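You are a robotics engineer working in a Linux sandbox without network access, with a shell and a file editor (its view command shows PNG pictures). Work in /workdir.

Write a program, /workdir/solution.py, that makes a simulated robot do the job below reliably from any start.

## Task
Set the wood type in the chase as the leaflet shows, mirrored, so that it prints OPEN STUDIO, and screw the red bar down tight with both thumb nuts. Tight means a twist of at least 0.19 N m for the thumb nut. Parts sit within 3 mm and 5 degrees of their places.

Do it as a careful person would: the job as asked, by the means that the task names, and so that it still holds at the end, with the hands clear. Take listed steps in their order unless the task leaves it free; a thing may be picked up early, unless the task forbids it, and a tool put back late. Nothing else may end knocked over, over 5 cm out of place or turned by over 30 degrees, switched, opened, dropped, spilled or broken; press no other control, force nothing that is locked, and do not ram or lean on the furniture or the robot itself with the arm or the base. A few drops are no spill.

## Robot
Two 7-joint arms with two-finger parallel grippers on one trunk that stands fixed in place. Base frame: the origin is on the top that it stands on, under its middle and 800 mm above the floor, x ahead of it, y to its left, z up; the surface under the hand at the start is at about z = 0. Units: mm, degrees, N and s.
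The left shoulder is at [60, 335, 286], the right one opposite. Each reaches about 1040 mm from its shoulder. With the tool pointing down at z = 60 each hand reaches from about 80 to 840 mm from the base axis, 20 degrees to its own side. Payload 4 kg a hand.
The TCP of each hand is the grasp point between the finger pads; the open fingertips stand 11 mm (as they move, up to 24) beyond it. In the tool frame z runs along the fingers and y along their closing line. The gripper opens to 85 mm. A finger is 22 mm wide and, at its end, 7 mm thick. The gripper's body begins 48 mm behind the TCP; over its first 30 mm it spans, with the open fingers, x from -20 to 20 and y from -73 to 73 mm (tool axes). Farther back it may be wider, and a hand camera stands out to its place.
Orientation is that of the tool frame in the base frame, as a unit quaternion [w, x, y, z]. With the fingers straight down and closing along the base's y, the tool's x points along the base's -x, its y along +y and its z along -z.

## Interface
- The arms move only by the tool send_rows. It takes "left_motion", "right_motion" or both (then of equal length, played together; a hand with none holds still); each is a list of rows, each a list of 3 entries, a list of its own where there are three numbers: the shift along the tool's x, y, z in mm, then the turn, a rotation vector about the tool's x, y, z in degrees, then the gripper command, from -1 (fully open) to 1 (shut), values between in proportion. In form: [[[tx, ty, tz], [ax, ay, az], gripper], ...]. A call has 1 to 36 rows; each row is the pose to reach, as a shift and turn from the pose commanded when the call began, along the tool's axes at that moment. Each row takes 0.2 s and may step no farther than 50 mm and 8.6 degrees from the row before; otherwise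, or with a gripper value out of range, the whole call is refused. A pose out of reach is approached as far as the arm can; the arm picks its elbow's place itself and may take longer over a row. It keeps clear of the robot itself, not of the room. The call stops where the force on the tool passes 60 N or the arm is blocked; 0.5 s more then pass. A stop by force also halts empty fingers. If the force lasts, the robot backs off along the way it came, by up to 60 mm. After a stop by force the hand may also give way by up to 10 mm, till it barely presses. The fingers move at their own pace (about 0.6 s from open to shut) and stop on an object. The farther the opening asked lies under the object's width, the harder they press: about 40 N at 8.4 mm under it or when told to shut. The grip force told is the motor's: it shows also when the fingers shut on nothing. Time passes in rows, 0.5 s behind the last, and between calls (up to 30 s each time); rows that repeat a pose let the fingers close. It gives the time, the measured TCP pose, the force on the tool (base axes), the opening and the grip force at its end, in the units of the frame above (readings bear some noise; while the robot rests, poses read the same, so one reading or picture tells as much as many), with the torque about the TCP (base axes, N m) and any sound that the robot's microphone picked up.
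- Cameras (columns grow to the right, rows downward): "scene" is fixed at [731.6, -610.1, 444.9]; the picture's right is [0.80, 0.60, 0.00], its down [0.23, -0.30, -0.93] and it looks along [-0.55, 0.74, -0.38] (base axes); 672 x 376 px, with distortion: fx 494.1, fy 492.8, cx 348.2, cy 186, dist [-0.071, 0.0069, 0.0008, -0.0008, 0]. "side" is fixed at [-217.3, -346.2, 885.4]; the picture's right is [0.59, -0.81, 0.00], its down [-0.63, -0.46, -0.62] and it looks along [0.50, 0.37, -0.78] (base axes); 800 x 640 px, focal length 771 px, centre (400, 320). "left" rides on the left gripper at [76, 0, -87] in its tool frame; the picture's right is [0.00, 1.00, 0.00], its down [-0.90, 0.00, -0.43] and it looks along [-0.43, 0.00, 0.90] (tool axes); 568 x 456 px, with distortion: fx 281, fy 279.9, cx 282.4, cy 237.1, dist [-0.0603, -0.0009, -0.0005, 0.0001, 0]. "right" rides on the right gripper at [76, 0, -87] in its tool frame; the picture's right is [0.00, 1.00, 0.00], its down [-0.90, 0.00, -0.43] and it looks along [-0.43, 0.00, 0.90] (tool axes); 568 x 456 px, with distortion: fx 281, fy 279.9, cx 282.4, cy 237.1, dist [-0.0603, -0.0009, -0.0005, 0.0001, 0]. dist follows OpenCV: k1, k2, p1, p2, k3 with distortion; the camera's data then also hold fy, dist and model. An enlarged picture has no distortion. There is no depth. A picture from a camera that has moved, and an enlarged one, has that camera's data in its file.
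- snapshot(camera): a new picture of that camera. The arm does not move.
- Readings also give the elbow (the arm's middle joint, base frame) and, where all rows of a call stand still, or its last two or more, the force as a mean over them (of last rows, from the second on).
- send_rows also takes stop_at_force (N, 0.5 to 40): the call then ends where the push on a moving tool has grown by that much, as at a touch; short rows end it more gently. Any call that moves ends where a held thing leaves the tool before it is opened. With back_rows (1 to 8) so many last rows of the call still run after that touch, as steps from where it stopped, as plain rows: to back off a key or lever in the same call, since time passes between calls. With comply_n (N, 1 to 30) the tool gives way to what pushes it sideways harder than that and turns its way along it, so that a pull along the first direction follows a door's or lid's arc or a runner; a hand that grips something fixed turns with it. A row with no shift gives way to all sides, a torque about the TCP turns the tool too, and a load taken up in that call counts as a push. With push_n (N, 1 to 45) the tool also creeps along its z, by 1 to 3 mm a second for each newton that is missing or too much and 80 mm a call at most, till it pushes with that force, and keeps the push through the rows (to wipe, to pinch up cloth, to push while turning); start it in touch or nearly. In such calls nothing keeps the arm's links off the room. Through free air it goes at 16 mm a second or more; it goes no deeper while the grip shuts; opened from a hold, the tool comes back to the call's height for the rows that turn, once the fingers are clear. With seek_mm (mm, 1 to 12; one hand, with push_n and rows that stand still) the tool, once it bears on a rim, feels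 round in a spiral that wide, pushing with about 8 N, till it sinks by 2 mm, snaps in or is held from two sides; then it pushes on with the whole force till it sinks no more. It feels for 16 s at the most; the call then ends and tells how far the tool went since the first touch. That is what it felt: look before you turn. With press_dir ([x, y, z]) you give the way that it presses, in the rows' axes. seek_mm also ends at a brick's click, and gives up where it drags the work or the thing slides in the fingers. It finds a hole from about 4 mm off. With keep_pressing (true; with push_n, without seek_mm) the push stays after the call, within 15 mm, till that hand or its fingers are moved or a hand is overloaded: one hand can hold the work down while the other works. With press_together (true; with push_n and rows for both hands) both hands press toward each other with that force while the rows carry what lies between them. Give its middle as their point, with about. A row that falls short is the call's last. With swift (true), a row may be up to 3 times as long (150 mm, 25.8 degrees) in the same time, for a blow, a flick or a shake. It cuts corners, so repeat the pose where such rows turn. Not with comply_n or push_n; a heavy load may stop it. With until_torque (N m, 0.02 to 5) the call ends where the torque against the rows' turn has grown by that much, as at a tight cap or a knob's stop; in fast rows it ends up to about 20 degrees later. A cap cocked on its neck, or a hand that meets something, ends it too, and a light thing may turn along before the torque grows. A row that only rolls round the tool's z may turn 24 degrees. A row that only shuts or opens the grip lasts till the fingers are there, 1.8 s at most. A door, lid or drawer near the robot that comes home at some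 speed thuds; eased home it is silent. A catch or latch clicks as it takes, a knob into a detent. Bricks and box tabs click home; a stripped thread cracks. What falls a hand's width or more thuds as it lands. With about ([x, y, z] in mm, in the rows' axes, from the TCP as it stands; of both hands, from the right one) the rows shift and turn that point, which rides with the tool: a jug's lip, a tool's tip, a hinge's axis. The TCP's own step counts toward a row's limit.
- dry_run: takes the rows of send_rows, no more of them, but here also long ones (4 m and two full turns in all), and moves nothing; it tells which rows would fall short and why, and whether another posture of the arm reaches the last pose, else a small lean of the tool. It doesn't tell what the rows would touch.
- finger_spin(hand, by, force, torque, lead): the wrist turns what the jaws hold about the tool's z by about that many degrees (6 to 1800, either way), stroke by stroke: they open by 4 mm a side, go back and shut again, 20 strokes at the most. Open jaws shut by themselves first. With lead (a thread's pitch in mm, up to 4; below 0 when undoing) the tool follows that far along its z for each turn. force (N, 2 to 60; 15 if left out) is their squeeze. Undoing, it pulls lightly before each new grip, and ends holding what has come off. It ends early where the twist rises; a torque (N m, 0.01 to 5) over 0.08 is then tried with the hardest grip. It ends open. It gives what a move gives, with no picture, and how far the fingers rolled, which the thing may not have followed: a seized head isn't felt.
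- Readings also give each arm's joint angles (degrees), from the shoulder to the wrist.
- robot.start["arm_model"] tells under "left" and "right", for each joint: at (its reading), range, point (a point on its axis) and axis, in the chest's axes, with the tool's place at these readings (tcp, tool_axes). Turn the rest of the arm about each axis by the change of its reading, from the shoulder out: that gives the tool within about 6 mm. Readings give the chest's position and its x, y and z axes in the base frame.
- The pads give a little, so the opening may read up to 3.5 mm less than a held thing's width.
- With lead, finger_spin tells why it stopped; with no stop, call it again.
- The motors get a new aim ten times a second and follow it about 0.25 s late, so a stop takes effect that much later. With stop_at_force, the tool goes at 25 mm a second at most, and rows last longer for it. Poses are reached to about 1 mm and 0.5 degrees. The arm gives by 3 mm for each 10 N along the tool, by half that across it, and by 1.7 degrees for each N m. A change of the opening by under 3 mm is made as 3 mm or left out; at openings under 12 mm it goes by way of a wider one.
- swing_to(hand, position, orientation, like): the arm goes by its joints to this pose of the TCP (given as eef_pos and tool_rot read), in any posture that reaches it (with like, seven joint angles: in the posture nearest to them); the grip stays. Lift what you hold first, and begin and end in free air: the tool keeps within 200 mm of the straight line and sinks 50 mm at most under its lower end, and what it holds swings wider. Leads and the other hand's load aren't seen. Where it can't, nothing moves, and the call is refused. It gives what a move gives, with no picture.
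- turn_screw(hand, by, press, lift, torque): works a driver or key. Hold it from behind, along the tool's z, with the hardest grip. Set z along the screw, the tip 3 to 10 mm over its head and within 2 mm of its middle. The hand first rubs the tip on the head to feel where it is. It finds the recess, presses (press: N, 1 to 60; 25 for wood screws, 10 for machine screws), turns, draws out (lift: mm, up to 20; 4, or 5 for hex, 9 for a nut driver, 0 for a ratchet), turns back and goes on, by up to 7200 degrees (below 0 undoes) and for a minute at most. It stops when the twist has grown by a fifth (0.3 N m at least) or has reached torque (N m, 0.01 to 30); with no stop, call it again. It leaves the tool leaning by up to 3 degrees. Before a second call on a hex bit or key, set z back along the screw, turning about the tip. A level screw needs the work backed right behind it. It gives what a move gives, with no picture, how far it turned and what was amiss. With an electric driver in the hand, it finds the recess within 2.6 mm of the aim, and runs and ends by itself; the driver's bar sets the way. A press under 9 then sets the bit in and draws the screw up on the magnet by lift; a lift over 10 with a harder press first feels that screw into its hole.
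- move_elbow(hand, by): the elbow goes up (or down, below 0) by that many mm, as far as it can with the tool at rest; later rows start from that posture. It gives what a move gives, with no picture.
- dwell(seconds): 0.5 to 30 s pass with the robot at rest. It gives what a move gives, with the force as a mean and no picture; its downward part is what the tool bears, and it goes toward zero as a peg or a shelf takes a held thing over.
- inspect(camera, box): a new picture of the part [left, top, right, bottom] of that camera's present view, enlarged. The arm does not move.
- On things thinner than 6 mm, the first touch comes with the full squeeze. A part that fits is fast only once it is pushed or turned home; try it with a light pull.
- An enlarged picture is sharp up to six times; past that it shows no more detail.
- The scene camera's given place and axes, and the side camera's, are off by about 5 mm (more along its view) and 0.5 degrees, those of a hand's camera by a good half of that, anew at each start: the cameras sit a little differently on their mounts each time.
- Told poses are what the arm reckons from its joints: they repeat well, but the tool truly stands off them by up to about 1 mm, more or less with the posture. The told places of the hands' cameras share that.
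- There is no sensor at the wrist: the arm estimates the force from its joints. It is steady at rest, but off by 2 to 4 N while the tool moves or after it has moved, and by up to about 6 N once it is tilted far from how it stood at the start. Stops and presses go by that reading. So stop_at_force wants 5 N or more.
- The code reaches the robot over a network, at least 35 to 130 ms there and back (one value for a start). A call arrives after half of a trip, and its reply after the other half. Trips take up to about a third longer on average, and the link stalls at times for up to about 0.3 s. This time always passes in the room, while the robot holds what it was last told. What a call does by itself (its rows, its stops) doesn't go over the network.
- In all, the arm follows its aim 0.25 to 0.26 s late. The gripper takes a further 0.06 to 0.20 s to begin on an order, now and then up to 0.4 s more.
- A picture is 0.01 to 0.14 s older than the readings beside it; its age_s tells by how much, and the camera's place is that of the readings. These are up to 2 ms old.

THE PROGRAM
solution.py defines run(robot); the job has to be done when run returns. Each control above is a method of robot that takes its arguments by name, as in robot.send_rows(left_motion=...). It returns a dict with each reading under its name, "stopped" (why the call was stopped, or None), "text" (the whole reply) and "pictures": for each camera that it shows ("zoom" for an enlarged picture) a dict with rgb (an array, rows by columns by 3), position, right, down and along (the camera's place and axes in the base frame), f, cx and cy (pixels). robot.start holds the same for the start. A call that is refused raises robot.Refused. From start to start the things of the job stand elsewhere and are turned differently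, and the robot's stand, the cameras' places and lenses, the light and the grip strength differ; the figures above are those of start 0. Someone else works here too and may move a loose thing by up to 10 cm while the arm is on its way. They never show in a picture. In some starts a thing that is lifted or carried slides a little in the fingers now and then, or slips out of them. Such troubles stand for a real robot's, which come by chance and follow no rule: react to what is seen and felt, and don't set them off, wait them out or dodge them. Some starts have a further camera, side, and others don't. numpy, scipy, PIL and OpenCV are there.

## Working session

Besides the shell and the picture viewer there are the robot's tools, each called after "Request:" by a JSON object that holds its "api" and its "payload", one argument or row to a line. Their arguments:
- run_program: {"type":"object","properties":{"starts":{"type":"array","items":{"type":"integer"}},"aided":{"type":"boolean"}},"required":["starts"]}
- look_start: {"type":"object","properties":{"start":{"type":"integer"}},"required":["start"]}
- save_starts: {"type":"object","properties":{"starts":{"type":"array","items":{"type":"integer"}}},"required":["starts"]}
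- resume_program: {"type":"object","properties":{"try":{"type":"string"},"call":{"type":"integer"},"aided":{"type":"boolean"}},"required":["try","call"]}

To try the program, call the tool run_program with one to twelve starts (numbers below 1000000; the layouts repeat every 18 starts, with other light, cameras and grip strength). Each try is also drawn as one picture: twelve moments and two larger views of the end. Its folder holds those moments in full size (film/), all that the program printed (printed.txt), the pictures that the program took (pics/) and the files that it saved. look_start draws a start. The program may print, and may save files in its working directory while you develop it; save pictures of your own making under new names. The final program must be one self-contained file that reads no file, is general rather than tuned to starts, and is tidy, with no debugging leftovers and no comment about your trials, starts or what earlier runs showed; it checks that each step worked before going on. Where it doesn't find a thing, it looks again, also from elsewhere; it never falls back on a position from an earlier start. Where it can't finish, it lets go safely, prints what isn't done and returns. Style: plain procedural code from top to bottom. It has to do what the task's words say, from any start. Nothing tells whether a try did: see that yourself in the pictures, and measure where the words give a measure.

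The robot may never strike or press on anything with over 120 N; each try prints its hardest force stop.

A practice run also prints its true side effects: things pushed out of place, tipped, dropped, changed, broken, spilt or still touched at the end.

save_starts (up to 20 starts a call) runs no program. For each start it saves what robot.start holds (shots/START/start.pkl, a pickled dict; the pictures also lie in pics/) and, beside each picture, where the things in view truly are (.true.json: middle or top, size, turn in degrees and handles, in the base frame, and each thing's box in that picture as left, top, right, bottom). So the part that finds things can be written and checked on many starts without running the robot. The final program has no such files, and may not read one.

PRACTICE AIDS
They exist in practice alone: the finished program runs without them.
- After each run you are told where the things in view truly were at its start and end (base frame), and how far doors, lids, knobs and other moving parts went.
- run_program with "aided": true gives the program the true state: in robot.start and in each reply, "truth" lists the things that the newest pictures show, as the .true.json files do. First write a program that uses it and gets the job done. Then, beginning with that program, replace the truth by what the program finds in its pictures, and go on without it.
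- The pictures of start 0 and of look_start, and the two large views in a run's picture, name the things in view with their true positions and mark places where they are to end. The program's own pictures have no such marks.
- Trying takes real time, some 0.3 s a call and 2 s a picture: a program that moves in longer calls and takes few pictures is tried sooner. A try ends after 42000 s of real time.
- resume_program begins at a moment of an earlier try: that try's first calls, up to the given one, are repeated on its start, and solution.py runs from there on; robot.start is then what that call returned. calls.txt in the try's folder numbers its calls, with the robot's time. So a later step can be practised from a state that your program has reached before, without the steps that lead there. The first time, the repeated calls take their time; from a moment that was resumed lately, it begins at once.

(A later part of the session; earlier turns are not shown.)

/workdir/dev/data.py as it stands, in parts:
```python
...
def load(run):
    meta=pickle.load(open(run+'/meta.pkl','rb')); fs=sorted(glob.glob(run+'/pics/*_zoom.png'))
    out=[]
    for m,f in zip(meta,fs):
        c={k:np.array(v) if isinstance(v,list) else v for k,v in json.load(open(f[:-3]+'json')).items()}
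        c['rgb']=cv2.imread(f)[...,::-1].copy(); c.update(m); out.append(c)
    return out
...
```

Request:
{"api": "run_program", "payload": {
  "starts": [90,94,55,59,60,61]
}}

```text
start 90: the program ran to its end; ended at 1775 s after 931 calls; force stops 0; side effects: none; picture: runs/032_start90/film.png
truly, at the start (base frame, mm): blank spacer middle [344.0, -52.0, 17.0], turned 133.0 degrees; letter o block middle [140.0, 306.0, 17.0], turned -4.0 degrees; letter p block middle [284.0, -61.0, 21.0], turned 101.0 degrees; letter e block middle [224.0, 261.0, 21.0], turned -63.0 degrees; letter n block middle [378.0, -145.0, 21.0], turned -74.0 degrees; blank spacer middle [173.0, -252.0, 8.0], turned 175.0 degrees; letter s block middle [74.0, -160.0, 12.0], turned 57.0 degrees; letter t block middle [281.0, 310.0, 21.0], turned -90.0 degrees; letter u block middle [400.0, -75.0, 21.0], turned -164.0 degrees; letter d block middle [170.0, -129.0, 21.0], turned -12.0 degrees; letter i block middle [441.0, 298.0, 7.0], turned -142.0 degrees; letter o block middle [217.0, 396.0, 21.0], turned -99.0 degrees; spacing strip middle [385.0, 100.0, 17.0], turned -90.0 degrees; red foot bar middle [367.0, 312.0, 14.0], turned -90.0 degrees; thumb nut middle [291.0, 255.0, 16.0], turned -103.0 degrees; thumb nut middle [319.0, -189.0, 16.0], turned -69.0 degrees
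truly, at the end (base frame, mm): blank spacer middle [302.0, 26.0, 20.0], turned 90.0 degrees; letter o block middle [302.0, 54.0, 24.0], turned -90.0 degrees; letter p block middle [302.0, 88.0, 24.0], turned -90.0 degrees; letter e block middle [302.0, 117.0, 24.0], turned -90.0 degrees; letter n block middle [302.0, 146.0, 24.0], turned -90.0 degrees; blank spacer middle [302.0, 174.0, 20.0], turned 90.0 degrees; letter s block middle [246.0, 30.0, 24.0], turned 90.0 degrees; letter t block middle [246.0, 58.0, 24.0], turned -90.0 degrees; letter u block middle [246.0, 89.0, 24.0], turned -90.0 degrees; letter d block middle [247.0, 121.0, 24.0], turned -90.0 degrees; letter i block middle [247.0, 144.0, 24.0], turned -90.0 degrees; letter o block middle [247.0, 168.0, 24.0], turned -90.0 degrees; spacing strip middle [274.0, 100.0, 20.0], turned -90.0 degrees; red foot bar middle [201.0, 100.0, 16.0], turned -90.0 degrees; thumb nut middle [190.0, 56.0, 27.0], turned -89.0 degrees; thumb nut middle [190.0, 144.0, 27.0], turned -77.0 degrees
The type is set and both nuts are tight.

start 94: the program ran to its end; ended at 1992 s after 1064 calls; force stops 0; side effects: none; picture: runs/032_start94/film.png
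truly, at the start (base frame, mm): blank spacer middle [350.0, -251.0, 17.0], turned -89.0 degrees; letter o block middle [209.0, 150.0, 21.0], turned 44.0 degrees; letter p block middle [411.0, -212.0, 21.0], turned -153.0 degrees; letter e block middle [305.0, 224.0, 21.0], turned -94.0 degrees; letter n block middle [475.0, -289.0, 18.0], turned 4.0 degrees; blank spacer middle [194.0, -344.0, 14.0], turned 131.0 degrees; letter s block middle [298.0, -427.0, 12.0], turned -153.0 degrees; letter t block middle [490.0, 213.0, 14.0], turned -9.0 degrees; letter u block middle [407.0, -321.0, 21.0], turned -112.0 degrees; letter d block middle [201.0, -210.0, 20.0], turned -69.0 degrees; letter i block middle [321.0, 179.0, 21.0], turned 89.0 degrees; letter o block middle [215.0, 239.0, 21.0], turned 11.0 degrees; spacing strip middle [435.0, -50.0, 17.0], turned -90.0 degrees; red foot bar middle [417.0, 162.0, 14.0], turned -90.0 degrees; thumb nut middle [321.0, 336.0, 7.0], turned -145.0 degrees; thumb nut middle [333.0, -312.0, 16.0], turned 138.0 degrees
truly, at the end (base frame, mm): blank spacer middle [352.0, -123.0, 20.0], turned -90.0 degrees; letter o block middle [296.0, 18.0, 24.0], turned 90.0 degrees; letter p block middle [351.0, -62.0, 24.0], turned -90.0 degrees; letter e block middle [351.0, -33.0, 24.0], turned -90.0 degrees; letter n block middle [351.0, -3.0, 24.0], turned 90.0 degrees; blank spacer middle [351.0, 24.0, 20.0], turned 90.0 degrees; letter s block middle [296.0, -120.0, 24.0], turned -90.0 degrees; letter t block middle [296.0, -91.0, 24.0], turned -89.0 degrees; letter u block middle [296.0, -60.0, 24.0], turned -90.0 degrees; letter d block middle [296.0, -29.0, 24.0], turned -90.0 degrees; letter i block middle [296.0, -5.0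, 24.0], turned 90.0 degrees; letter o block middle [352.0, -95.0, 24.0], turned 90.0 degrees; spacing strip middle [324.0, -49.0, 20.0], turned -90.0 degrees; red foot bar middle [251.0, -50.0, 16.0], turned -89.0 degrees; thumb nut middle [240.0, -6.0, 27.0], turned -169.0 degrees; thumb nut middle [240.0, -94.0, 27.0], turned 132.0 degrees
The type is set and both nuts are tight.

start 55: the program ran to its end; ended at 1815 s after 955 calls; force stops 0; side effects: none; picture: runs/032_start55/film.png
truly, at the start (base frame, mm): blank spacer middle [281.0, -110.0, 17.0], turned -90.0 degrees; letter o block middle [197.0, 310.0, 21.0], turned -90.0 degrees; letter p block middle [281.0, -46.0, 21.0], turned -90.0 degrees; letter e block middle [217.0, 251.0, 21.0], turned 124.0 degrees; letter n block middle [391.0, -193.0, 21.0], turned 89.0 degrees; blank spacer middle [189.0, -229.0, 13.0], turned 160.0 degrees; letter s block middle [246.0, -300.0, 12.0], turned 5.0 degrees; letter t block middle [384.0, 463.0, 12.0], turned -7.0 degrees; letter u block middle [367.0, -97.0, 21.0], turned -27.0 degrees; letter d block middle [77.0, -69.0, 12.0], turned -72.0 degrees; letter i block middle [281.0, 246.0, 21.0], turned -90.0 degrees; letter o block middle [221.0, 404.0, 21.0], turned 101.0 degrees; spacing strip middle [385.0, 100.0, 17.0], turned -90.0 degrees; red foot bar middle [367.0, 312.0, 14.0], turned -90.0 degrees; thumb nut middle [274.0, 455.0, 7.0], turned -176.0 degrees; thumb nut middle [356.0, -28.0, 16.0], turned -176.0 degrees
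truly, at the end (base frame, mm): blank spacer middle [302.0, 26.0, 20.0], turned -90.0 degrees; letter o block middle [302.0, 54.0, 24.0], turned -90.0 degrees; letter p block middle [302.0, 87.0, 24.0], turned -90.0 degrees; letter e block middle [303.0, 116.0, 24.0], turned -90.0 degrees; letter n block middle [303.0, 146.0, 24.0], turned 90.0 degrees; blank spacer middle [303.0, 174.0, 20.0], turned 90.0 degrees; letter s block middle [247.0, 30.0, 24.0], turned 90.0 degrees; letter t block middle [247.0, 58.0, 24.0], turned -91.0 degrees; letter u block middle [247.0, 89.0, 24.0], turned -91.0 degrees; letter d block middle [248.0, 122.0, 24.0], turned -91.0 degrees; letter i block middle [247.0, 145.0, 24.0], turned -90.0 degrees; letter o block middle [248.0, 168.0, 24.0], turned 90.0 degrees; spacing strip middle [275.0, 100.0, 20.0], turned -90.0 degrees; red foot bar middle [202.0, 100.0, 16.0], turned -91.0 degrees; thumb nut middle [191.0, 145.0, 27.0], turned -174.0 degrees; thumb nut middle [191.0, 57.0, 27.0], turned 175.0 degrees
The type is set and both nuts are tight.

start 59: the program ran to its end; ended at 1609 s after 912 calls; force stops 0; side effects: none; picture: runs/032_start59/film.png
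truly, at the start (base frame, mm): blank spacer middle [422.0, -134.0, 17.0], turned 31.0 degrees; letter o block middle [226.0, 242.0, 21.0], turned 51.0 degrees; letter p block middle [458.0, -207.0, 21.0], turned 134.0 degrees; letter e block middle [247.0, 146.0, 21.0], turned -90.0 degrees; letter n block middle [307.0, -206.0, 21.0], turned -84.0 degrees; blank spacer middle [205.0, -314.0, 16.0], turned 143.0 degrees; letter s block middle [175.0, -172.0, 12.0], turned 78.0 degrees; letter t block middle [349.0, 379.0, 12.0], turned -141.0 degrees; letter u block middle [397.0, -289.0, 21.0], turned 9.0 degrees; letter d block middle [136.0, -249.0, 12.0], turned -88.0 degrees; letter i block middle [354.0, 140.0, 21.0], turned -38.0 degrees; letter o block middle [229.0, 309.0, 21.0], turned -136.0 degrees; spacing strip middle [435.0, 0.0, 17.0], turned -90.0 degrees; red foot bar middle [417.0, 212.0, 14.0], turned -90.0 degrees; thumb nut middle [323.0, 249.0, 16.0], turned 15.0 degrees; thumb nut middle [397.0, -192.0, 16.0], turned -116.0 degrees
truly, at the end (base frame, mm): blank spacer middle [351.0, -73.0, 20.0], turned 90.0 degrees; letter o block middle [350.0, -45.0, 24.0], turned 90.0 degrees; letter p block middle [350.0, -13.0, 24.0], turned -90.0 degrees; letter e block middle [350.0, 17.0, 24.0], turned -90.0 degrees; letter n block middle [350.0, 47.0, 24.0], turned -90.0 degrees; blank spacer middle [350.0, 74.0, 20.0], turned 90.0 degrees; letter s block middle [296.0, -70.0, 24.0], turned 90.0 degrees; letter t block middle [294.0, -42.0, 24.0], turned -90.0 degrees; letter u block middle [295.0, -11.0, 24.0], turned -88.0 degrees; letter d block middle [295.0, 22.0, 24.0], turned -90.0 degrees; letter i block middle [294.0, 45.0, 24.0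], turned -90.0 degrees; letter o block middle [294.0, 68.0, 24.0], turned -90.0 degrees; spacing strip middle [323.0, 0.0, 20.0], turned -90.0 degrees; red foot bar middle [250.0, 0.0, 16.0], turned -90.0 degrees; thumb nut middle [238.0, 44.0, 27.0], turned -4.0 degrees; thumb nut middle [239.0, -44.0, 27.0], turned -135.0 degrees
The type is set and both nuts are tight.

start 60: the program ran to its end; ended at 2195 s after 1201 calls; force stops 0; side effects: none; picture: runs/032_start60/film.png
truly, at the start (base frame, mm): blank spacer middle [474.0, -179.0, 14.0], turned -114.0 degrees; letter o block middle [265.0, 262.0, 21.0], turned -69.0 degrees; letter p block middle [348.0, -107.0, 21.0], turned -146.0 degrees; letter e block middle [283.0, 184.0, 21.0], turned 178.0 degrees; letter n block middle [415.0, -160.0, 21.0], turned -90.0 degrees; blank spacer middle [250.0, -277.0, 12.0], turned -66.0 degrees; letter s block middle [190.0, -167.0, 17.0], turned -64.0 degrees; letter t block middle [350.0, 239.0, 21.0], turned -118.0 degrees; letter u block middle [398.0, -222.0, 21.0], turned -60.0 degrees; letter d block middle [262.0, -157.0, 21.0], turned 19.0 degrees; letter i block middle [331.0, 196.0, 21.0], turned -90.0 degrees; letter o block middle [247.0, 324.0, 21.0], turned -90.0 degrees; spacing strip middle [435.0, 50.0, 17.0], turned -90.0 degrees; red foot bar middle [417.0, 262.0, 14.0], turned -90.0 degrees; thumb nut middle [331.0, 324.0, 16.0], turned -90.0 degrees; thumb nut middle [399.0, -75.0, 16.0], turned 83.0 degrees
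truly, at the end (base frame, mm): blank spacer middle [353.0, 124.0, 20.0], turned -90.0 degrees; letter o block middle [353.0, 4.0, 24.0], turned -90.0 degrees; letter p block middle [352.0, 37.0, 24.0], turned -90.0 degrees; letter e block middle [353.0, 67.0, 24.0], turned -90.0 degrees; letter n block middle [353.0, 96.0, 24.0], turned -90.0 degrees; blank spacer middle [353.0, -24.0, 20.0], turned -90.0 degrees; letter s block middle [297.0, -21.0, 24.0], turned -90.0 degrees; letter t block middle [297.0, 8.0, 24.0], turned -90.0 degrees; letter u block middle [297.0, 39.0, 24.0], turned -89.0 degrees; letter d block middle [297.0, 71.0, 24.0], turned -90.0 degrees; letter i block middle [297.0, 94.0, 24.0], turned -90.0 degrees; letter o block middle [297.0, 118.0, 24.0], turned -90.0 degrees; spacing strip middle [325.0, 50.0, 20.0], turned -90.0 degrees; red foot bar middle [252.0, 50.0, 16.0], turned -90.0 degrees; thumb nut middle [241.0, 94.0, 27.0], turned -110.0 degrees; thumb nut middle [241.0, 6.0, 27.0], turned 85.0 degrees
The type is set and both nuts are tight.

start 61: the program ran to its end; ended at 1517 s after 829 calls; force stops 0; side effects: none; picture: runs/032_start61/film.png
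truly, at the start (base frame, mm): blank spacer middle [452.0, -149.0, 17.0], turned 139.0 degrees; letter o block middle [247.0, 260.0, 21.0], turned -90.0 degrees; letter p block middle [360.0, -250.0, 21.0], turned -170.0 degrees; letter e block middle [247.0, 196.0, 21.0], turned -90.0 degrees; letter n block middle [432.0, -240.0, 21.0], turned -69.0 degrees; blank spacer middle [140.0, -276.0, 8.0], turned -122.0 degrees; letter s block middle [187.0, -203.0, 16.0], turned -93.0 degrees; letter t block middle [331.0, 260.0, 21.0], turned -90.0 degrees; letter u block middle [387.0, -101.0, 21.0], turned 172.0 degrees; letter d block middle [280.0, -190.0, 21.0], turned -104.0 degrees; letter i block middle [331.0, 196.0, 21.0], turned -90.0 degrees; letter o block middle [247.0, 324.0, 21.0], turned -90.0 degrees; spacing strip middle [435.0, 50.0, 17.0], turned -90.0 degrees; red foot bar middle [417.0, 262.0, 14.0], turned -90.0 degrees; thumb nut middle [423.0, 438.0, 7.0], turned -70.0 degrees; thumb nut middle [473.0, -91.0, 11.0], turned -21.0 degrees
truly, at the end (base frame, mm): blank spacer middle [350.0, -23.0, 20.0], turned 90.0 degrees; letter o block middle [350.0, 5.0, 24.0], turned -90.0 degrees; letter p block middle [350.0, 39.0, 24.0], turned -90.0 degrees; letter e block middle [350.0, 68.0, 24.0], turned -90.0 degrees; letter n block middle [350.0, 98.0, 24.0], turned -90.0 degrees; blank spacer middle [350.0, 125.0, 20.0], turned -90.0 degrees; letter s block middle [295.0, -19.0, 24.0], turned -90.0 degrees; letter t block middle [295.0, 10.0, 24.0], turned -90.0 degrees; letter u block middle [295.0, 41.0, 24.0], turned -91.0 degrees; letter d block middle [295.0, 73.0, 24.0], turned -90.0 degrees; letter i block middle [295.0, 96.0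, 24.0], turned -90.0 degrees; letter o block middle [295.0, 119.0, 24.0], turned -90.0 degrees; spacing strip middle [323.0, 52.0, 20.0], turned -90.0 degrees; red foot bar middle [250.0, 52.0, 16.0], turned -90.0 degrees; thumb nut middle [239.0, 96.0, 27.0], turned -99.0 degrees; thumb nut middle [238.0, 8.0, 27.0], turned -41.0 degrees
The type is set and both nuts are tight.
```

```bash
cd /workdir && md5sum solution.py tmp/solution_032.py; ls runs/032_start60 runs/032_start60/film; head -5 runs/032_start60/calls.txt | cut -c1-200; for s in 90 94 55 59 60 61; do echo $s $(grep -c finger_spin runs/032_start$s/calls.txt) $(grep -ci -E "thud|crack|leaves|left the|slip" runs/032_start$s/calls.txt) $(ls runs/032_start$s/pics | grep -c png); done
```

```text
5542cdad74c7c3d067084cc7df6e43a7  solution.py
5542cdad74c7c3d067084cc7df6e43a7  tmp/solution_032.py
runs/032_start60:
calls.txt
film
film.png
pics
printed.txt
solution.py

runs/032_start60/film:
00_0s.png
01_54s.png
02_119s.png
03_230s.png
04_318s.png
05_507s.png
06_716s.png
07_1047s.png
08_1223s.png
09_1506s.png
10_1816s.png
11_2195s.png
1 1.2 s send_rows
2 2.7 s send_rows
3 3.8 s send_rows
4 11.3 s swing_to
5 13.1 s move_elbow
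90 6 0 198
94 6 0 270
55 6 0 206
59 6 0 218
60 6 0 384
61 6 0 187
```

View /workdir/runs/032_start60/film.png

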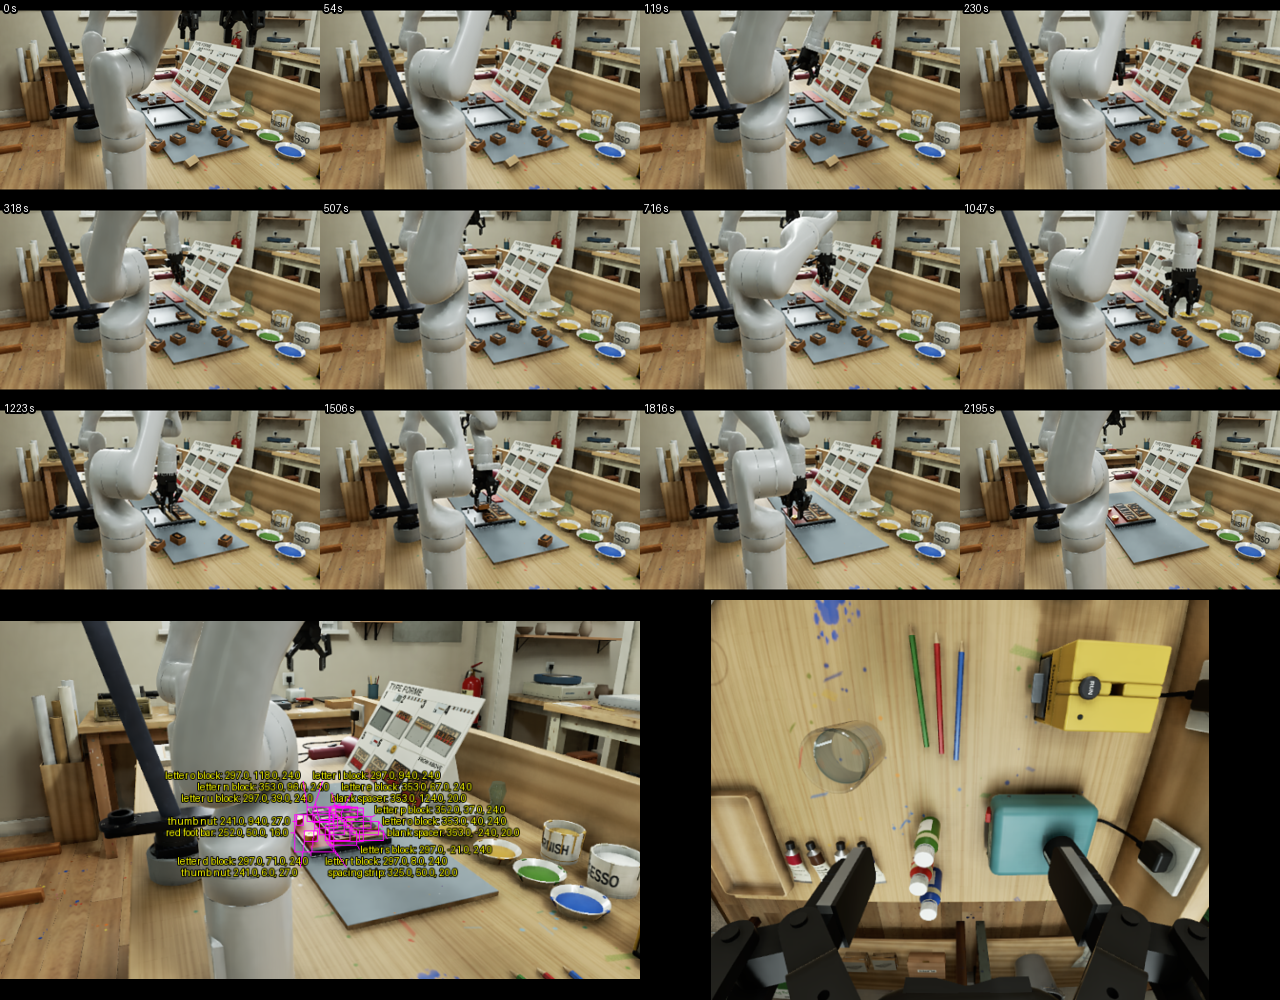

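```bash
cd /workdir && cat > dev/ends.py <<'E'
"""contact sheet of the finished formes of a run, rectified to a top view"""
import sys,glob,json,cv2,numpy as np
tiles=[]
for run in sorted(glob.glob('/workdir/runs/%s_start*'%sys.argv[1])):
    fs=sorted(glob.glob(run+'/pics/*_zoom.png'),key=lambda f:int(f.split('/')[-1].split('_')[0]))
    im=cv2.imread(fs[-3]); im=cv2.resize(im,(426,342),interpolation=cv2.INTER_AREA)
    cv2.putText(im,run.split('_')[-1],(5,18),0,.6,(0,255,255),2); tiles.append(im)
while len(tiles)%3: tiles.append(np.zeros_like(tiles[0]))
cv2.imwrite('/workdir/tmp/ends_%s.png'%sys.argv[1],np.vstack([np.hstack(tiles[i:i+3]) for i in range(0,len(tiles),3)]))
E
python3 dev/ends.py 032; grep -E "finger_spin" runs/032_start60/calls.txt | head -8; cat runs/032_start60/printed.txt | head -3; awk '{print $NF}' runs/032_start60/calls.txt | sort | uniq -c
```

```text
1059 1730.4 s finger_spin
1079 1816.4 s finger_spin
1099 1891.1 s finger_spin
1138 2008.8 s finger_spin
1159 2097.7 s finger_spin
1180 2167.0 s finger_spin
The type is set and both nuts are tight.
      6 finger_spin
    380 inspect
     30 move_elbow
    776 send_rows
      9 swing_to
```

View /workdir/tmp/ends_032.png

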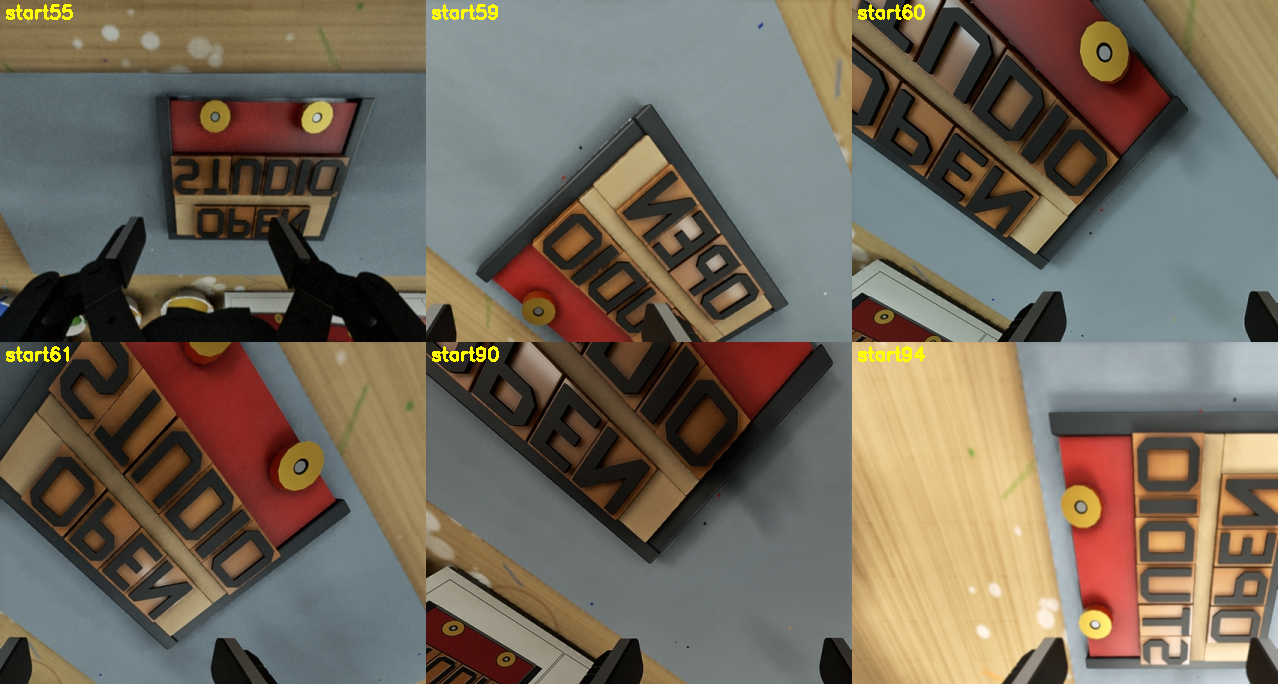

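Request:
{"api": "run_program", "payload": {
  "starts": [63,64,65,66,67,69]
}}

```text
start 63: the program ran to its end; ended at 1589 s after 855 calls; force stops 0; side effects: none; picture: runs/033_start63/film.png
truly, at the start (base frame, mm): blank spacer middle [474.0, -287.0, 14.0], turned -100.0 degrees; letter o block middle [278.0, 214.0, 21.0], turned -5.0 degrees; letter p block middle [426.0, -132.0, 21.0], turned -108.0 degrees; letter e block middle [215.0, 152.0, 21.0], turned 180.0 degrees; letter n block middle [391.0, -225.0, 21.0], turned 158.0 degrees; blank spacer middle [149.0, -318.0, 8.0], turned -142.0 degrees; letter s block middle [258.0, -184.0, 21.0], turned -96.0 degrees; letter t block middle [351.0, 293.0, 21.0], turned 70.0 degrees; letter u block middle [391.0, -288.0, 21.0], turned -17.0 degrees; letter d block middle [162.0, -196.0, 12.0], turned -79.0 degrees; letter i block middle [352.0, 162.0, 21.0], turned -96.0 degrees; letter o block middle [247.0, 274.0, 21.0], turned -90.0 degrees; spacing strip middle [435.0, 0.0, 17.0], turned -90.0 degrees; red foot bar middle [417.0, 212.0, 14.0], turned -90.0 degrees; thumb nut middle [476.0, 286.0, 9.0], turned -105.0 degrees; thumb nut middle [331.0, -123.0, 16.0], turned -90.0 degrees
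truly, at the end (base frame, mm): blank spacer middle [352.0, -74.0, 20.0], turned -89.0 degrees; letter o block middle [352.0, -46.0, 24.0], turned -89.0 degrees; letter p block middle [351.0, -13.0, 24.0], turned -89.0 degrees; letter e block middle [351.0, 16.0, 24.0], turned -89.0 degrees; letter n block middle [350.0, 46.0, 24.0], turned 91.0 degrees; blank spacer middle [350.0, 74.0, 20.0], turned -89.0 degrees; letter s block middle [296.0, -71.0, 24.0], turned -89.0 degrees; letter t block middle [296.0, -43.0, 24.0], turned -90.0 degrees; letter u block middle [296.0, -12.0, 24.0], turned -90.0 degrees; letter d block middle [296.0, 21.0, 24.0], turned -89.0 degrees; letter i block middle [295.0, 43.0, 24.0], turned -89.0 degrees; letter o block middle [295.0, 67.0, 24.0], turned -89.0 degrees; spacing strip middle [324.0, -1.0, 20.0], turned -89.0 degrees; red foot bar middle [250.0, -1.0, 16.0], turned -89.0 degrees; thumb nut middle [239.0, 42.0, 27.0], turned -90.0 degrees; thumb nut middle [240.0, -46.0, 27.0], turned -82.0 degrees
The type is set and both nuts are tight.

start 64: the program ran to its end; ended at 1718 s after 950 calls; force stops 0; side effects: none; picture: runs/033_start64/film.png
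truly, at the start (base frame, mm): blank spacer middle [344.0, -257.0, 17.0], turned -49.0 degrees; letter o block middle [247.0, 260.0, 21.0], turned -90.0 degrees; letter p block middle [320.0, -171.0, 21.0], turned 10.0 degrees; letter e block middle [236.0, 203.0, 21.0], turned -33.0 degrees; letter n block middle [448.0, -259.0, 21.0], turned -170.0 degrees; blank spacer middle [248.0, -264.0, 16.0], turned -21.0 degrees; letter s block middle [147.0, -204.0, 12.0], turned 90.0 degrees; letter t block middle [331.0, 260.0, 21.0], turned -90.0 degrees; letter u block middle [415.0, -96.0, 21.0], turned -90.0 degrees; letter d block middle [107.0, -91.0, 12.0], turned -121.0 degrees; letter i block middle [331.0, 196.0, 21.0], turned -90.0 degrees; letter o block middle [250.0, 313.0, 21.0], turned -176.0 degrees; spacing strip middle [435.0, 50.0, 17.0], turned -90.0 degrees; red foot bar middle [417.0, 262.0, 14.0], turned -90.0 degrees; thumb nut middle [345.0, 445.0, 7.0], turned 111.0 degrees; thumb nut middle [472.0, -194.0, 12.0], turned -138.0 degrees
truly, at the end (base frame, mm): blank spacer middle [351.0, -23.0, 20.0], turned -89.0 degrees; letter o block middle [351.0, 5.0, 24.0], turned -89.0 degrees; letter p block middle [350.0, 38.0, 24.0], turned -90.0 degrees; letter e block middle [350.0, 68.0, 24.0], turned -89.0 degrees; letter n block middle [350.0, 97.0, 24.0], turned -89.0 degrees; blank spacer middle [350.0, 125.0, 20.0], turned 91.0 degrees; letter s block middle [296.0, -20.0, 24.0], turned 91.0 degrees; letter t block middle [295.0, 10.0, 24.0], turned -89.0 degrees; letter u block middle [295.0, 41.0, 24.0], turned -90.0 degrees; letter d block middle [294.0, 72.0, 24.0], turned -90.0 degrees; letter i block middle [294.0, 95.0, 24.0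], turned -90.0 degrees; letter o block middle [294.0, 118.0, 24.0], turned -90.0 degrees; spacing strip middle [323.0, 51.0, 20.0], turned -89.0 degrees; red foot bar middle [250.0, 50.0, 16.0], turned -89.0 degrees; thumb nut middle [239.0, 94.0, 27.0], turned 119.0 degrees; thumb nut middle [239.0, 6.0, 27.0], turned -124.0 degrees
The type is set and both nuts are tight.

start 65: the program ran to its end; ended at 1509 s after 828 calls; force stops 0; side effects: none; picture: runs/033_start65/film.png
truly, at the start (base frame, mm): blank spacer middle [402.0, -98.0, 17.0], turned 24.0 degrees; letter o block middle [197.0, 260.0, 21.0], turned -90.0 degrees; letter p block middle [281.0, -96.0, 21.0], turned -90.0 degrees; letter e block middle [158.0, 210.0, 21.0], turned 86.0 degrees; letter n block middle [302.0, -160.0, 21.0], turned 137.0 degrees; blank spacer middle [222.0, -339.0, 8.0], turned 110.0 degrees; letter s block middle [243.0, -278.0, 17.0], turned 51.0 degrees; letter t block middle [281.0, 260.0, 21.0], turned -90.0 degrees; letter u block middle [406.0, -235.0, 21.0], turned 1.0 degrees; letter d block middle [51.0, -82.0, 12.0], turned -174.0 degrees; letter i block middle [292.0, 199.0, 21.0], turned -15.0 degrees; letter o block middle [195.0, 351.0, 21.0], turned 157.0 degrees; spacing strip middle [385.0, 50.0, 17.0], turned -90.0 degrees; red foot bar middle [381.0, 342.0, 14.0], turned -69.0 degrees; thumb nut middle [281.0, 324.0, 16.0], turned -90.0 degrees; thumb nut middle [335.0, -254.0, 16.0], turned 24.0 degrees
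truly, at the end (base frame, mm): blank spacer middle [303.0, -24.0, 20.0], turned 90.0 degrees; letter o block middle [303.0, 4.0, 24.0], turned -90.0 degrees; letter p block middle [303.0, 37.0, 24.0], turned -90.0 degrees; letter e block middle [303.0, 66.0, 24.0], turned -90.0 degrees; letter n block middle [303.0, 96.0, 24.0], turned 90.0 degrees; blank spacer middle [303.0, 123.0, 20.0], turned 90.0 degrees; letter s block middle [248.0, -21.0, 24.0], turned 90.0 degrees; letter t block middle [248.0, 8.0, 24.0], turned -90.0 degrees; letter u block middle [248.0, 37.0, 24.0], turned -90.0 degrees; letter d block middle [248.0, 70.0, 24.0], turned -90.0 degrees; letter i block middle [248.0, 93.0, 24.0], turned -90.0 degrees; letter o block middle [248.0, 117.0, 24.0], turned 90.0 degrees; spacing strip middle [275.0, 50.0, 20.0], turned -90.0 degrees; red foot bar middle [202.0, 49.0, 16.0], turned -90.0 degrees; thumb nut middle [191.0, 93.0, 27.0], turned -112.0 degrees; thumb nut middle [192.0, 5.0, 27.0], turned 13.0 degrees
The type is set and both nuts are tight.

start 66: the program ran to its end; ended at 1624 s after 929 calls; force stops 0; side effects: none; picture: runs/033_start66/film.png
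truly, at the start (base frame, mm): blank spacer middle [418.0, -203.0, 17.0], turned -53.0 degrees; letter o block middle [247.0, 310.0, 21.0], turned -90.0 degrees; letter p block middle [331.0, -46.0, 21.0], turned -90.0 degrees; letter e block middle [247.0, 246.0, 21.0], turned -90.0 degrees; letter n block middle [448.0, -137.0, 21.0], turned -113.0 degrees; blank spacer middle [276.0, -167.0, 17.0], turned 109.0 degrees; letter s block middle [156.0, -126.0, 12.0], turned -36.0 degrees; letter t block middle [409.0, 451.0, 12.0], turned 77.0 degrees; letter u block middle [335.0, -112.0, 21.0], turned -65.0 degrees; letter d block middle [107.0, -31.0, 12.0], turned 150.0 degrees; letter i block middle [342.0, 283.0, 21.0], turned 142.0 degrees; letter o block middle [278.0, 399.0, 21.0], turned 1.0 degrees; spacing strip middle [435.0, 100.0, 17.0], turned -90.0 degrees; red foot bar middle [417.0, 312.0, 14.0], turned -90.0 degrees; thumb nut middle [357.0, 355.0, 16.0], turned -10.0 degrees; thumb nut middle [331.0, -174.0, 16.0], turned -90.0 degrees
truly, at the end (base frame, mm): blank spacer middle [351.0, 174.0, 20.0], turned -90.0 degrees; letter o block middle [352.0, 54.0, 24.0], turned -90.0 degrees; letter p block middle [352.0, 88.0, 24.0], turned -90.0 degrees; letter e block middle [352.0, 117.0, 24.0], turned -90.0 degrees; letter n block middle [352.0, 147.0, 24.0], turned -90.0 degrees; blank spacer middle [353.0, 26.0, 20.0], turned 90.0 degrees; letter s block middle [297.0, 29.0, 24.0], turned -90.0 degrees; letter t block middle [297.0, 58.0, 24.0], turned -90.0 degrees; letter u block middle [297.0, 89.0, 24.0], turned -89.0 degrees; letter d block middle [296.0, 121.0, 24.0], turned -89.0 degrees; letter i block middle [296.0, 144.0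, 24.0], turned 90.0 degrees; letter o block middle [296.0, 168.0, 24.0], turned -90.0 degrees; spacing strip middle [324.0, 100.0, 20.0], turned -90.0 degrees; red foot bar middle [252.0, 99.0, 16.0], turned -89.0 degrees; thumb nut middle [240.0, 143.0, 27.0], turned -16.0 degrees; thumb nut middle [241.0, 55.0, 27.0], turned -127.0 degrees
The type is set and both nuts are tight.

start 67: the program ran to its end; ended at 1536 s after 826 calls; force stops 0; side effects: none; picture: runs/033_start67/film.png
truly, at the start (base frame, mm): blank spacer middle [395.0, -77.0, 17.0], turned -115.0 degrees; letter o block middle [247.0, 310.0, 21.0], turned -90.0 degrees; letter p block middle [474.0, -53.0, 18.0], turned -88.0 degrees; letter e block middle [227.0, 241.0, 21.0], turned 95.0 degrees; letter n block middle [422.0, -168.0, 21.0], turned 47.0 degrees; blank spacer middle [273.0, -272.0, 8.0], turned -99.0 degrees; letter s block middle [282.0, -201.0, 21.0], turned 34.0 degrees; letter t block middle [331.0, 310.0, 21.0], turned -90.0 degrees; letter u block middle [317.0, -50.0, 21.0], turned 58.0 degrees; letter d block middle [125.0, -130.0, 12.0], turned -123.0 degrees; letter i block middle [331.0, 246.0, 21.0], turned -90.0 degrees; letter o block middle [216.0, 366.0, 21.0], turned 156.0 degrees; spacing strip middle [435.0, 100.0, 17.0], turned -90.0 degrees; red foot bar middle [410.0, 379.0, 14.0], turned 98.0 degrees; thumb nut middle [346.0, 461.0, 7.0], turned 102.0 degrees; thumb nut middle [331.0, -174.0, 16.0], turned -90.0 degrees
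truly, at the end (base frame, mm): blank spacer middle [352.0, 26.0, 20.0], turned -90.0 degrees; letter o block middle [352.0, 54.0, 24.0], turned -90.0 degrees; letter p block middle [352.0, 86.0, 24.0], turned -90.0 degrees; letter e block middle [352.0, 116.0, 24.0], turned -90.0 degrees; letter n block middle [351.0, 146.0, 24.0], turned 90.0 degrees; blank spacer middle [351.0, 173.0, 20.0], turned -90.0 degrees; letter s block middle [297.0, 29.0, 24.0], turned 90.0 degrees; letter t block middle [297.0, 58.0, 24.0], turned -89.0 degrees; letter u block middle [296.0, 88.0, 24.0], turned -90.0 degrees; letter d block middle [297.0, 121.0, 24.0], turned -90.0 degrees; letter i block middle [296.0, 143.0, 24.0], turned -90.0 degrees; letter o block middle [296.0, 167.0, 24.0], turned 90.0 degrees; spacing strip middle [324.0, 99.0, 20.0], turned -90.0 degrees; red foot bar middle [251.0, 99.0, 16.0], turned -89.0 degrees; thumb nut middle [240.0, 143.0, 27.0], turned 77.0 degrees; thumb nut middle [240.0, 55.0, 27.0], turned -91.0 degrees
The type is set and both nuts are tight.

start 69: the program ran to its end; ended at 2487 s after 1270 calls; force stops 0; side effects: none; picture: runs/033_start69/film.png
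truly, at the start (base frame, mm): blank spacer middle [354.0, 3.0, 17.0], turned 145.0 degrees; letter o block middle [171.0, 376.0, 21.0], turned 20.0 degrees; letter p block middle [268.0, 15.0, 21.0], turned 138.0 degrees; letter e block middle [202.0, 280.0, 21.0], turned 108.0 degrees; letter n block middle [413.0, -111.0, 21.0], turned -28.0 degrees; blank spacer middle [141.0, -153.0, 14.0], turned 115.0 degrees; letter s block middle [125.0, 15.0, 12.0], turned -121.0 degrees; letter t block middle [299.0, 363.0, 21.0], turned 109.0 degrees; letter u block middle [349.0, -119.0, 21.0], turned 59.0 degrees; letter d block middle [219.0, -61.0, 21.0], turned -59.0 degrees; letter i block middle [421.0, 496.0, 12.0], turned -142.0 degrees; letter o block middle [228.0, 443.0, 21.0], turned 10.0 degrees; spacing strip middle [385.0, 150.0, 17.0], turned -90.0 degrees; red foot bar middle [367.0, 362.0, 14.0], turned -90.0 degrees; thumb nut middle [304.0, 514.0, 7.0], turned -16.0 degrees; thumb nut middle [362.0, -56.0, 16.0], turned 104.0 degrees
truly, at the end (base frame, mm): blank spacer middle [302.0, 77.0, 20.0], turned 90.0 degrees; letter o block middle [303.0, 105.0, 24.0], turned 90.0 degrees; letter p block middle [303.0, 139.0, 24.0], turned -90.0 degrees; letter e block middle [302.0, 167.0, 24.0], turned -90.0 degrees; letter n block middle [303.0, 197.0, 24.0], turned -90.0 degrees; blank spacer middle [303.0, 225.0, 20.0], turned -90.0 degrees; letter s block middle [247.0, 81.0, 24.0], turned -90.0 degrees; letter t block middle [247.0, 110.0, 24.0], turned -90.0 degrees; letter u block middle [247.0, 141.0, 24.0], turned -90.0 degrees; letter d block middle [247.0, 172.0, 24.0], turned -90.0 degrees; letter i block middle [247.0, 195.0, 24.0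], turned -90.0 degrees; letter o block middle [247.0, 219.0, 24.0], turned -90.0 degrees; spacing strip middle [275.0, 151.0, 20.0], turned -90.0 degrees; red foot bar middle [201.0, 151.0, 16.0], turned -90.0 degrees; thumb nut middle [191.0, 195.0, 27.0], turned -32.0 degrees; thumb nut middle [191.0, 107.0, 27.0], turned 107.0 degrees
The type is set and both nuts are tight.
```

```bash
cd /workdir; python3 dev/ends.py 033; cat > tmp/meas.py <<'E'
import numpy as np
# strip home; then end x,y of: spacer O P E N spacer S T U D I O strip bar nut nut (sorted into slots)
D={90:((385,100),"302 26 302 54 302 88 302 117 302 146 302 174 246 30 246 58 246 89 247 121 247 144 247 168 274 100 201 100 190 56 190 144"),
94:((435,-50),"352 -123 352 -95 351 -62 351 -33 351 -3 351 24 296 -120 296 -91 296 -60 296 -29 296 -5 296 18 324 -49 251 -50 240 -94 240 -6"),
55:((385,100),"302 26 302 54 302 87 303 116 303 146 303 174 247 30 247 58 247 89 248 122 247 145 248 168 275 100 202 100 191 57 191 145"),
59:((435,0),"351 -73 350 -45 350 -13 350 17 350 47 350 74 296 -70 294 -42 295 -11 295 22 294 45 294 68 323 0 250 0 239 -44 238 44"),
60:((435,50),"353 -24 353 4 352 37 353 67 353 96 353 124 297 -21 297 8 297 39 297 71 297 94 297 118 325 50 252 50 241 6 241 94"),
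61:((435,50),"350 -23 350 5 350 39 350 68 350 98 350 125 295 -19 295 10 295 41 295 73 295 96 295 119 323 52 250 52 238 8 239 96"),
63:((435,0),"352 -74 352 -46 351 -13 351 16 350 46 350 74 296 -71 296 -43 296 -12 296 21 295 43 295 67 324 -1 250 -1 240 -46 239 42"),
64:((435,50),"351 -23 351 5 350 38 350 68 350 97 350 125 296 -20 295 10 295 41 294 72 294 95 294 118 323 51 250 50 239 6 239 94"),
65:((385,50),"303 -24 303 4 303 37 303 66 303 96 303 123 248 -21 248 8 248 37 248 70 248 93 248 117 275 50 202 49 192 5 191 93"),
66:((435,100),"353 26 352 54 352 88 352 117 352 147 351 174 297 29 297 58 297 89 296 121 296 144 296 168 324 100 252 99 241 55 240 143"),
67:((435,100),"352 26 352 54 352 86 352 116 351 146 351 173 297 29 297 58 296 88 297 121 296 143 296 167 324 99 251 99 240 55 240 143"),
69:((385,150),"302 77 303 105 303 139 302 167 303 197 303 225 247 81 247 110 247 141 247 172 247 195 247 219 275 151 201 151 191 107 191 195")}
N=np.array([(47.5,y) for y in (-72.5,-44.5,-12.5,15.5,45,72.5)]+[(-7.5,y) for y in (-69,-40.5,-11,20.5,43,66.5)]+[(20,0),(-53.6,0),(-64.6,-44),(-64.6,44)])
for s,(h,t) in D.items():
    P=np.array(t.split(),float).reshape(-1,2)-(h[0]-130.3,h[1]); A=P-P.mean(0); B=N-N.mean(0)
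    a=np.arctan2((B[:,0]*A[:,1]-B[:,1]*A[:,0]).sum(),(A*B).sum()); R=np.array([[np.cos(a),-np.sin(a)],[np.sin(a),np.cos(a)]])
    o=P[14:].mean(0)-R@N[14:].mean(0)
    print(s,'chase moved',o.round(1),'turn %.1f'%np.degrees(a),' worst in chase %.1f'%np.linalg.norm(P-o-N@R.T,axis=1).max(),' worst vs chase start %.1f'%np.linalg.norm(P-N,axis=1).max())
E
python3 tmp/meas.py
cat > dev/resurveys.py <<'E'
import sys,glob,json,numpy as np
for run in sorted(glob.glob('/workdir/runs/03[23]_start*')):
    fs=sorted(glob.glob(run+'/pics/*_zoom.json'),key=lambda f:int(f.split('/')[-1].split('_')[0]))
    J=[json.load(open(f)) for f in fs]; f0=min(j['f'] for j in J)
    wide=[i for i,j in enumerate(J) if j['f']<f0*1.05 and j['position'][2]>400]
    firsts=[i for k,i in enumerate(wide) if k==0 or i-wide[k-1]>4]
    print(run.split('/')[-1],len(J),[(i,sum(1 for w in wide if i<=w<([x for x in firsts if x>i]+[9999])[0])) for i in firsts])
E
python3 dev/resurveys.py
```

```text
90 chase moved [-0.1 -0.1] turn -0.1  worst in chase 1.8  worst vs chase start 1.9
94 chase moved [-0.1  0.3] turn 0.3  worst in chase 1.9  worst vs chase start 2.3
55 chase moved [0.9 0.5] turn -0.4  worst in chase 2.3  worst vs chase start 2.0
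59 chase moved [-1.6  0.4] turn 0.4  worst in chase 2.6  worst vs chase start 3.8
60 chase moved [0.9 0. ] turn 0.0  worst in chase 2.3  worst vs chase start 2.0
61 chase moved [-1.6  1.8] turn -0.2  worst in chase 2.2  worst vs chase start 3.7
63 chase moved [-0.6 -1.2] turn 0.7  worst in chase 2.2  worst vs chase start 2.8
64 chase moved [-1.1  0.6] turn 0.5  worst in chase 2.3  worst vs chase start 3.8
65 chase moved [ 1.4 -0.7] turn 0.2  worst in chase 1.6  worst vs chase start 2.2
66 chase moved [ 0.4 -0.3] turn 0.6  worst in chase 2.1  worst vs chase start 2.0
67 chase moved [-0.1 -0.6] turn 0.3  worst in chase 1.6  worst vs chase start 2.0
69 chase moved [0.9 0.9] turn -0.1  worst in chase 2.0  worst vs chase start 2.6
032_start55 202 [(0, 12)]
032_start59 214 [(0, 12), (88, 6)]
032_start60 380 [(0, 12), (94, 7), (124, 6), (160, 6), (186, 7), (228, 12)]
032_start61 183 [(0, 12)]
032_start90 194 [(0, 12)]
032_start94 266 [(0, 12), (139, 7)]
033_start63 193 [(0, 12)]
033_start64 222 [(0, 12)]
033_start65 183 [(0, 12)]
033_start66 241 [(0, 12), (98, 7), (183, 7)]
033_start67 185 [(0, 12)]
033_start69 353 [(0, 12), (102, 7), (147, 6), (199, 7), (267, 7)]
```

View /workdir/tmp/ends_033.png

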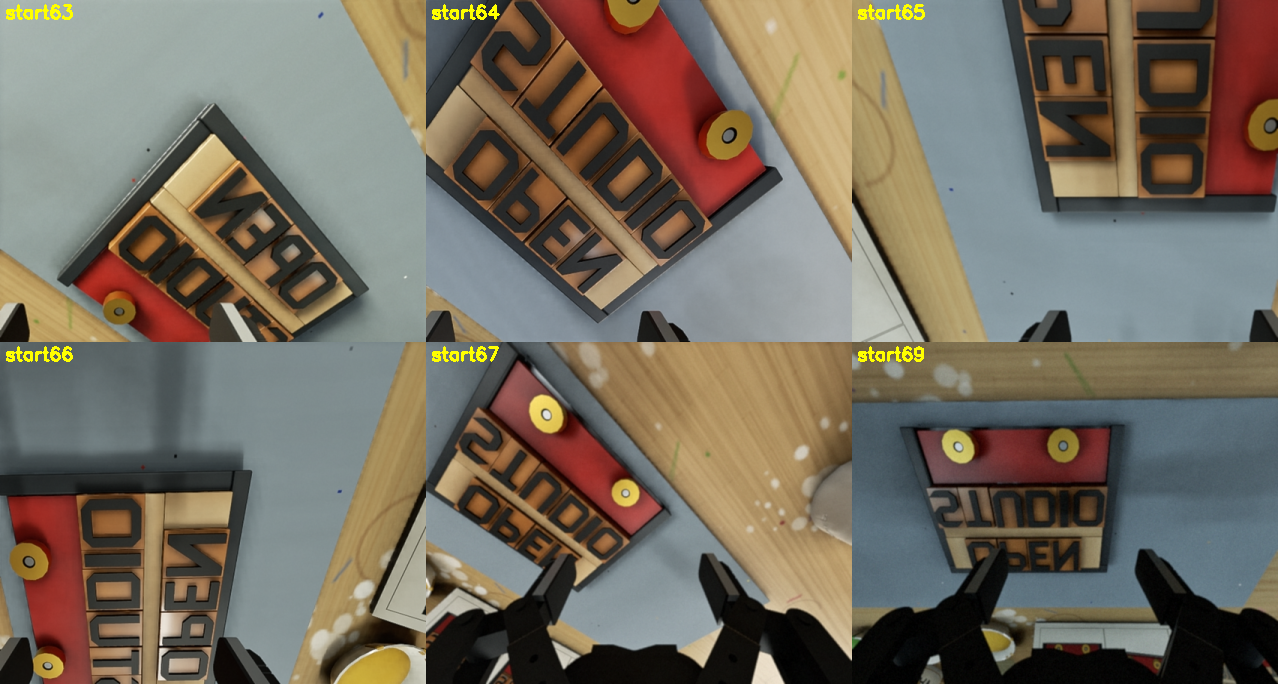

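```bash
cd /workdir && cat > dev/events.py <<'E'
import sys,glob,cv2,numpy as np
def sheet(events,out):
    rows=[]
    for run,i in events:
        fs=sorted(glob.glob('/workdir/runs/%s/pics/*_zoom.png'%run),key=lambda f:int(f.split('/')[-1].split('_')[0])); row=[]
        for k in range(i-6,i):
            im=cv2.resize(cv2.imread(fs[k]),(250,200),interpolation=cv2.INTER_AREA); cv2.putText(im,'%s #%d'%(run[9:],k),(3,14),0,.5,(0,255,255),2); row.append(im)
        rows.append(np.hstack(row))
    cv2.imwrite('/workdir/tmp/'+out,np.vstack(rows))
sheet([('032_start59',88),('032_start94',139),('033_start66',98),('033_start66',183)],'ev_a.png')
sheet([('032_start60',i) for i in (94,124,160,186,228)],'ev_b.png')
sheet([('033_start69',i) for i in (102,147,199,267)],'ev_c.png')
E
python3 dev/events.py
```

```text
(no output)
```

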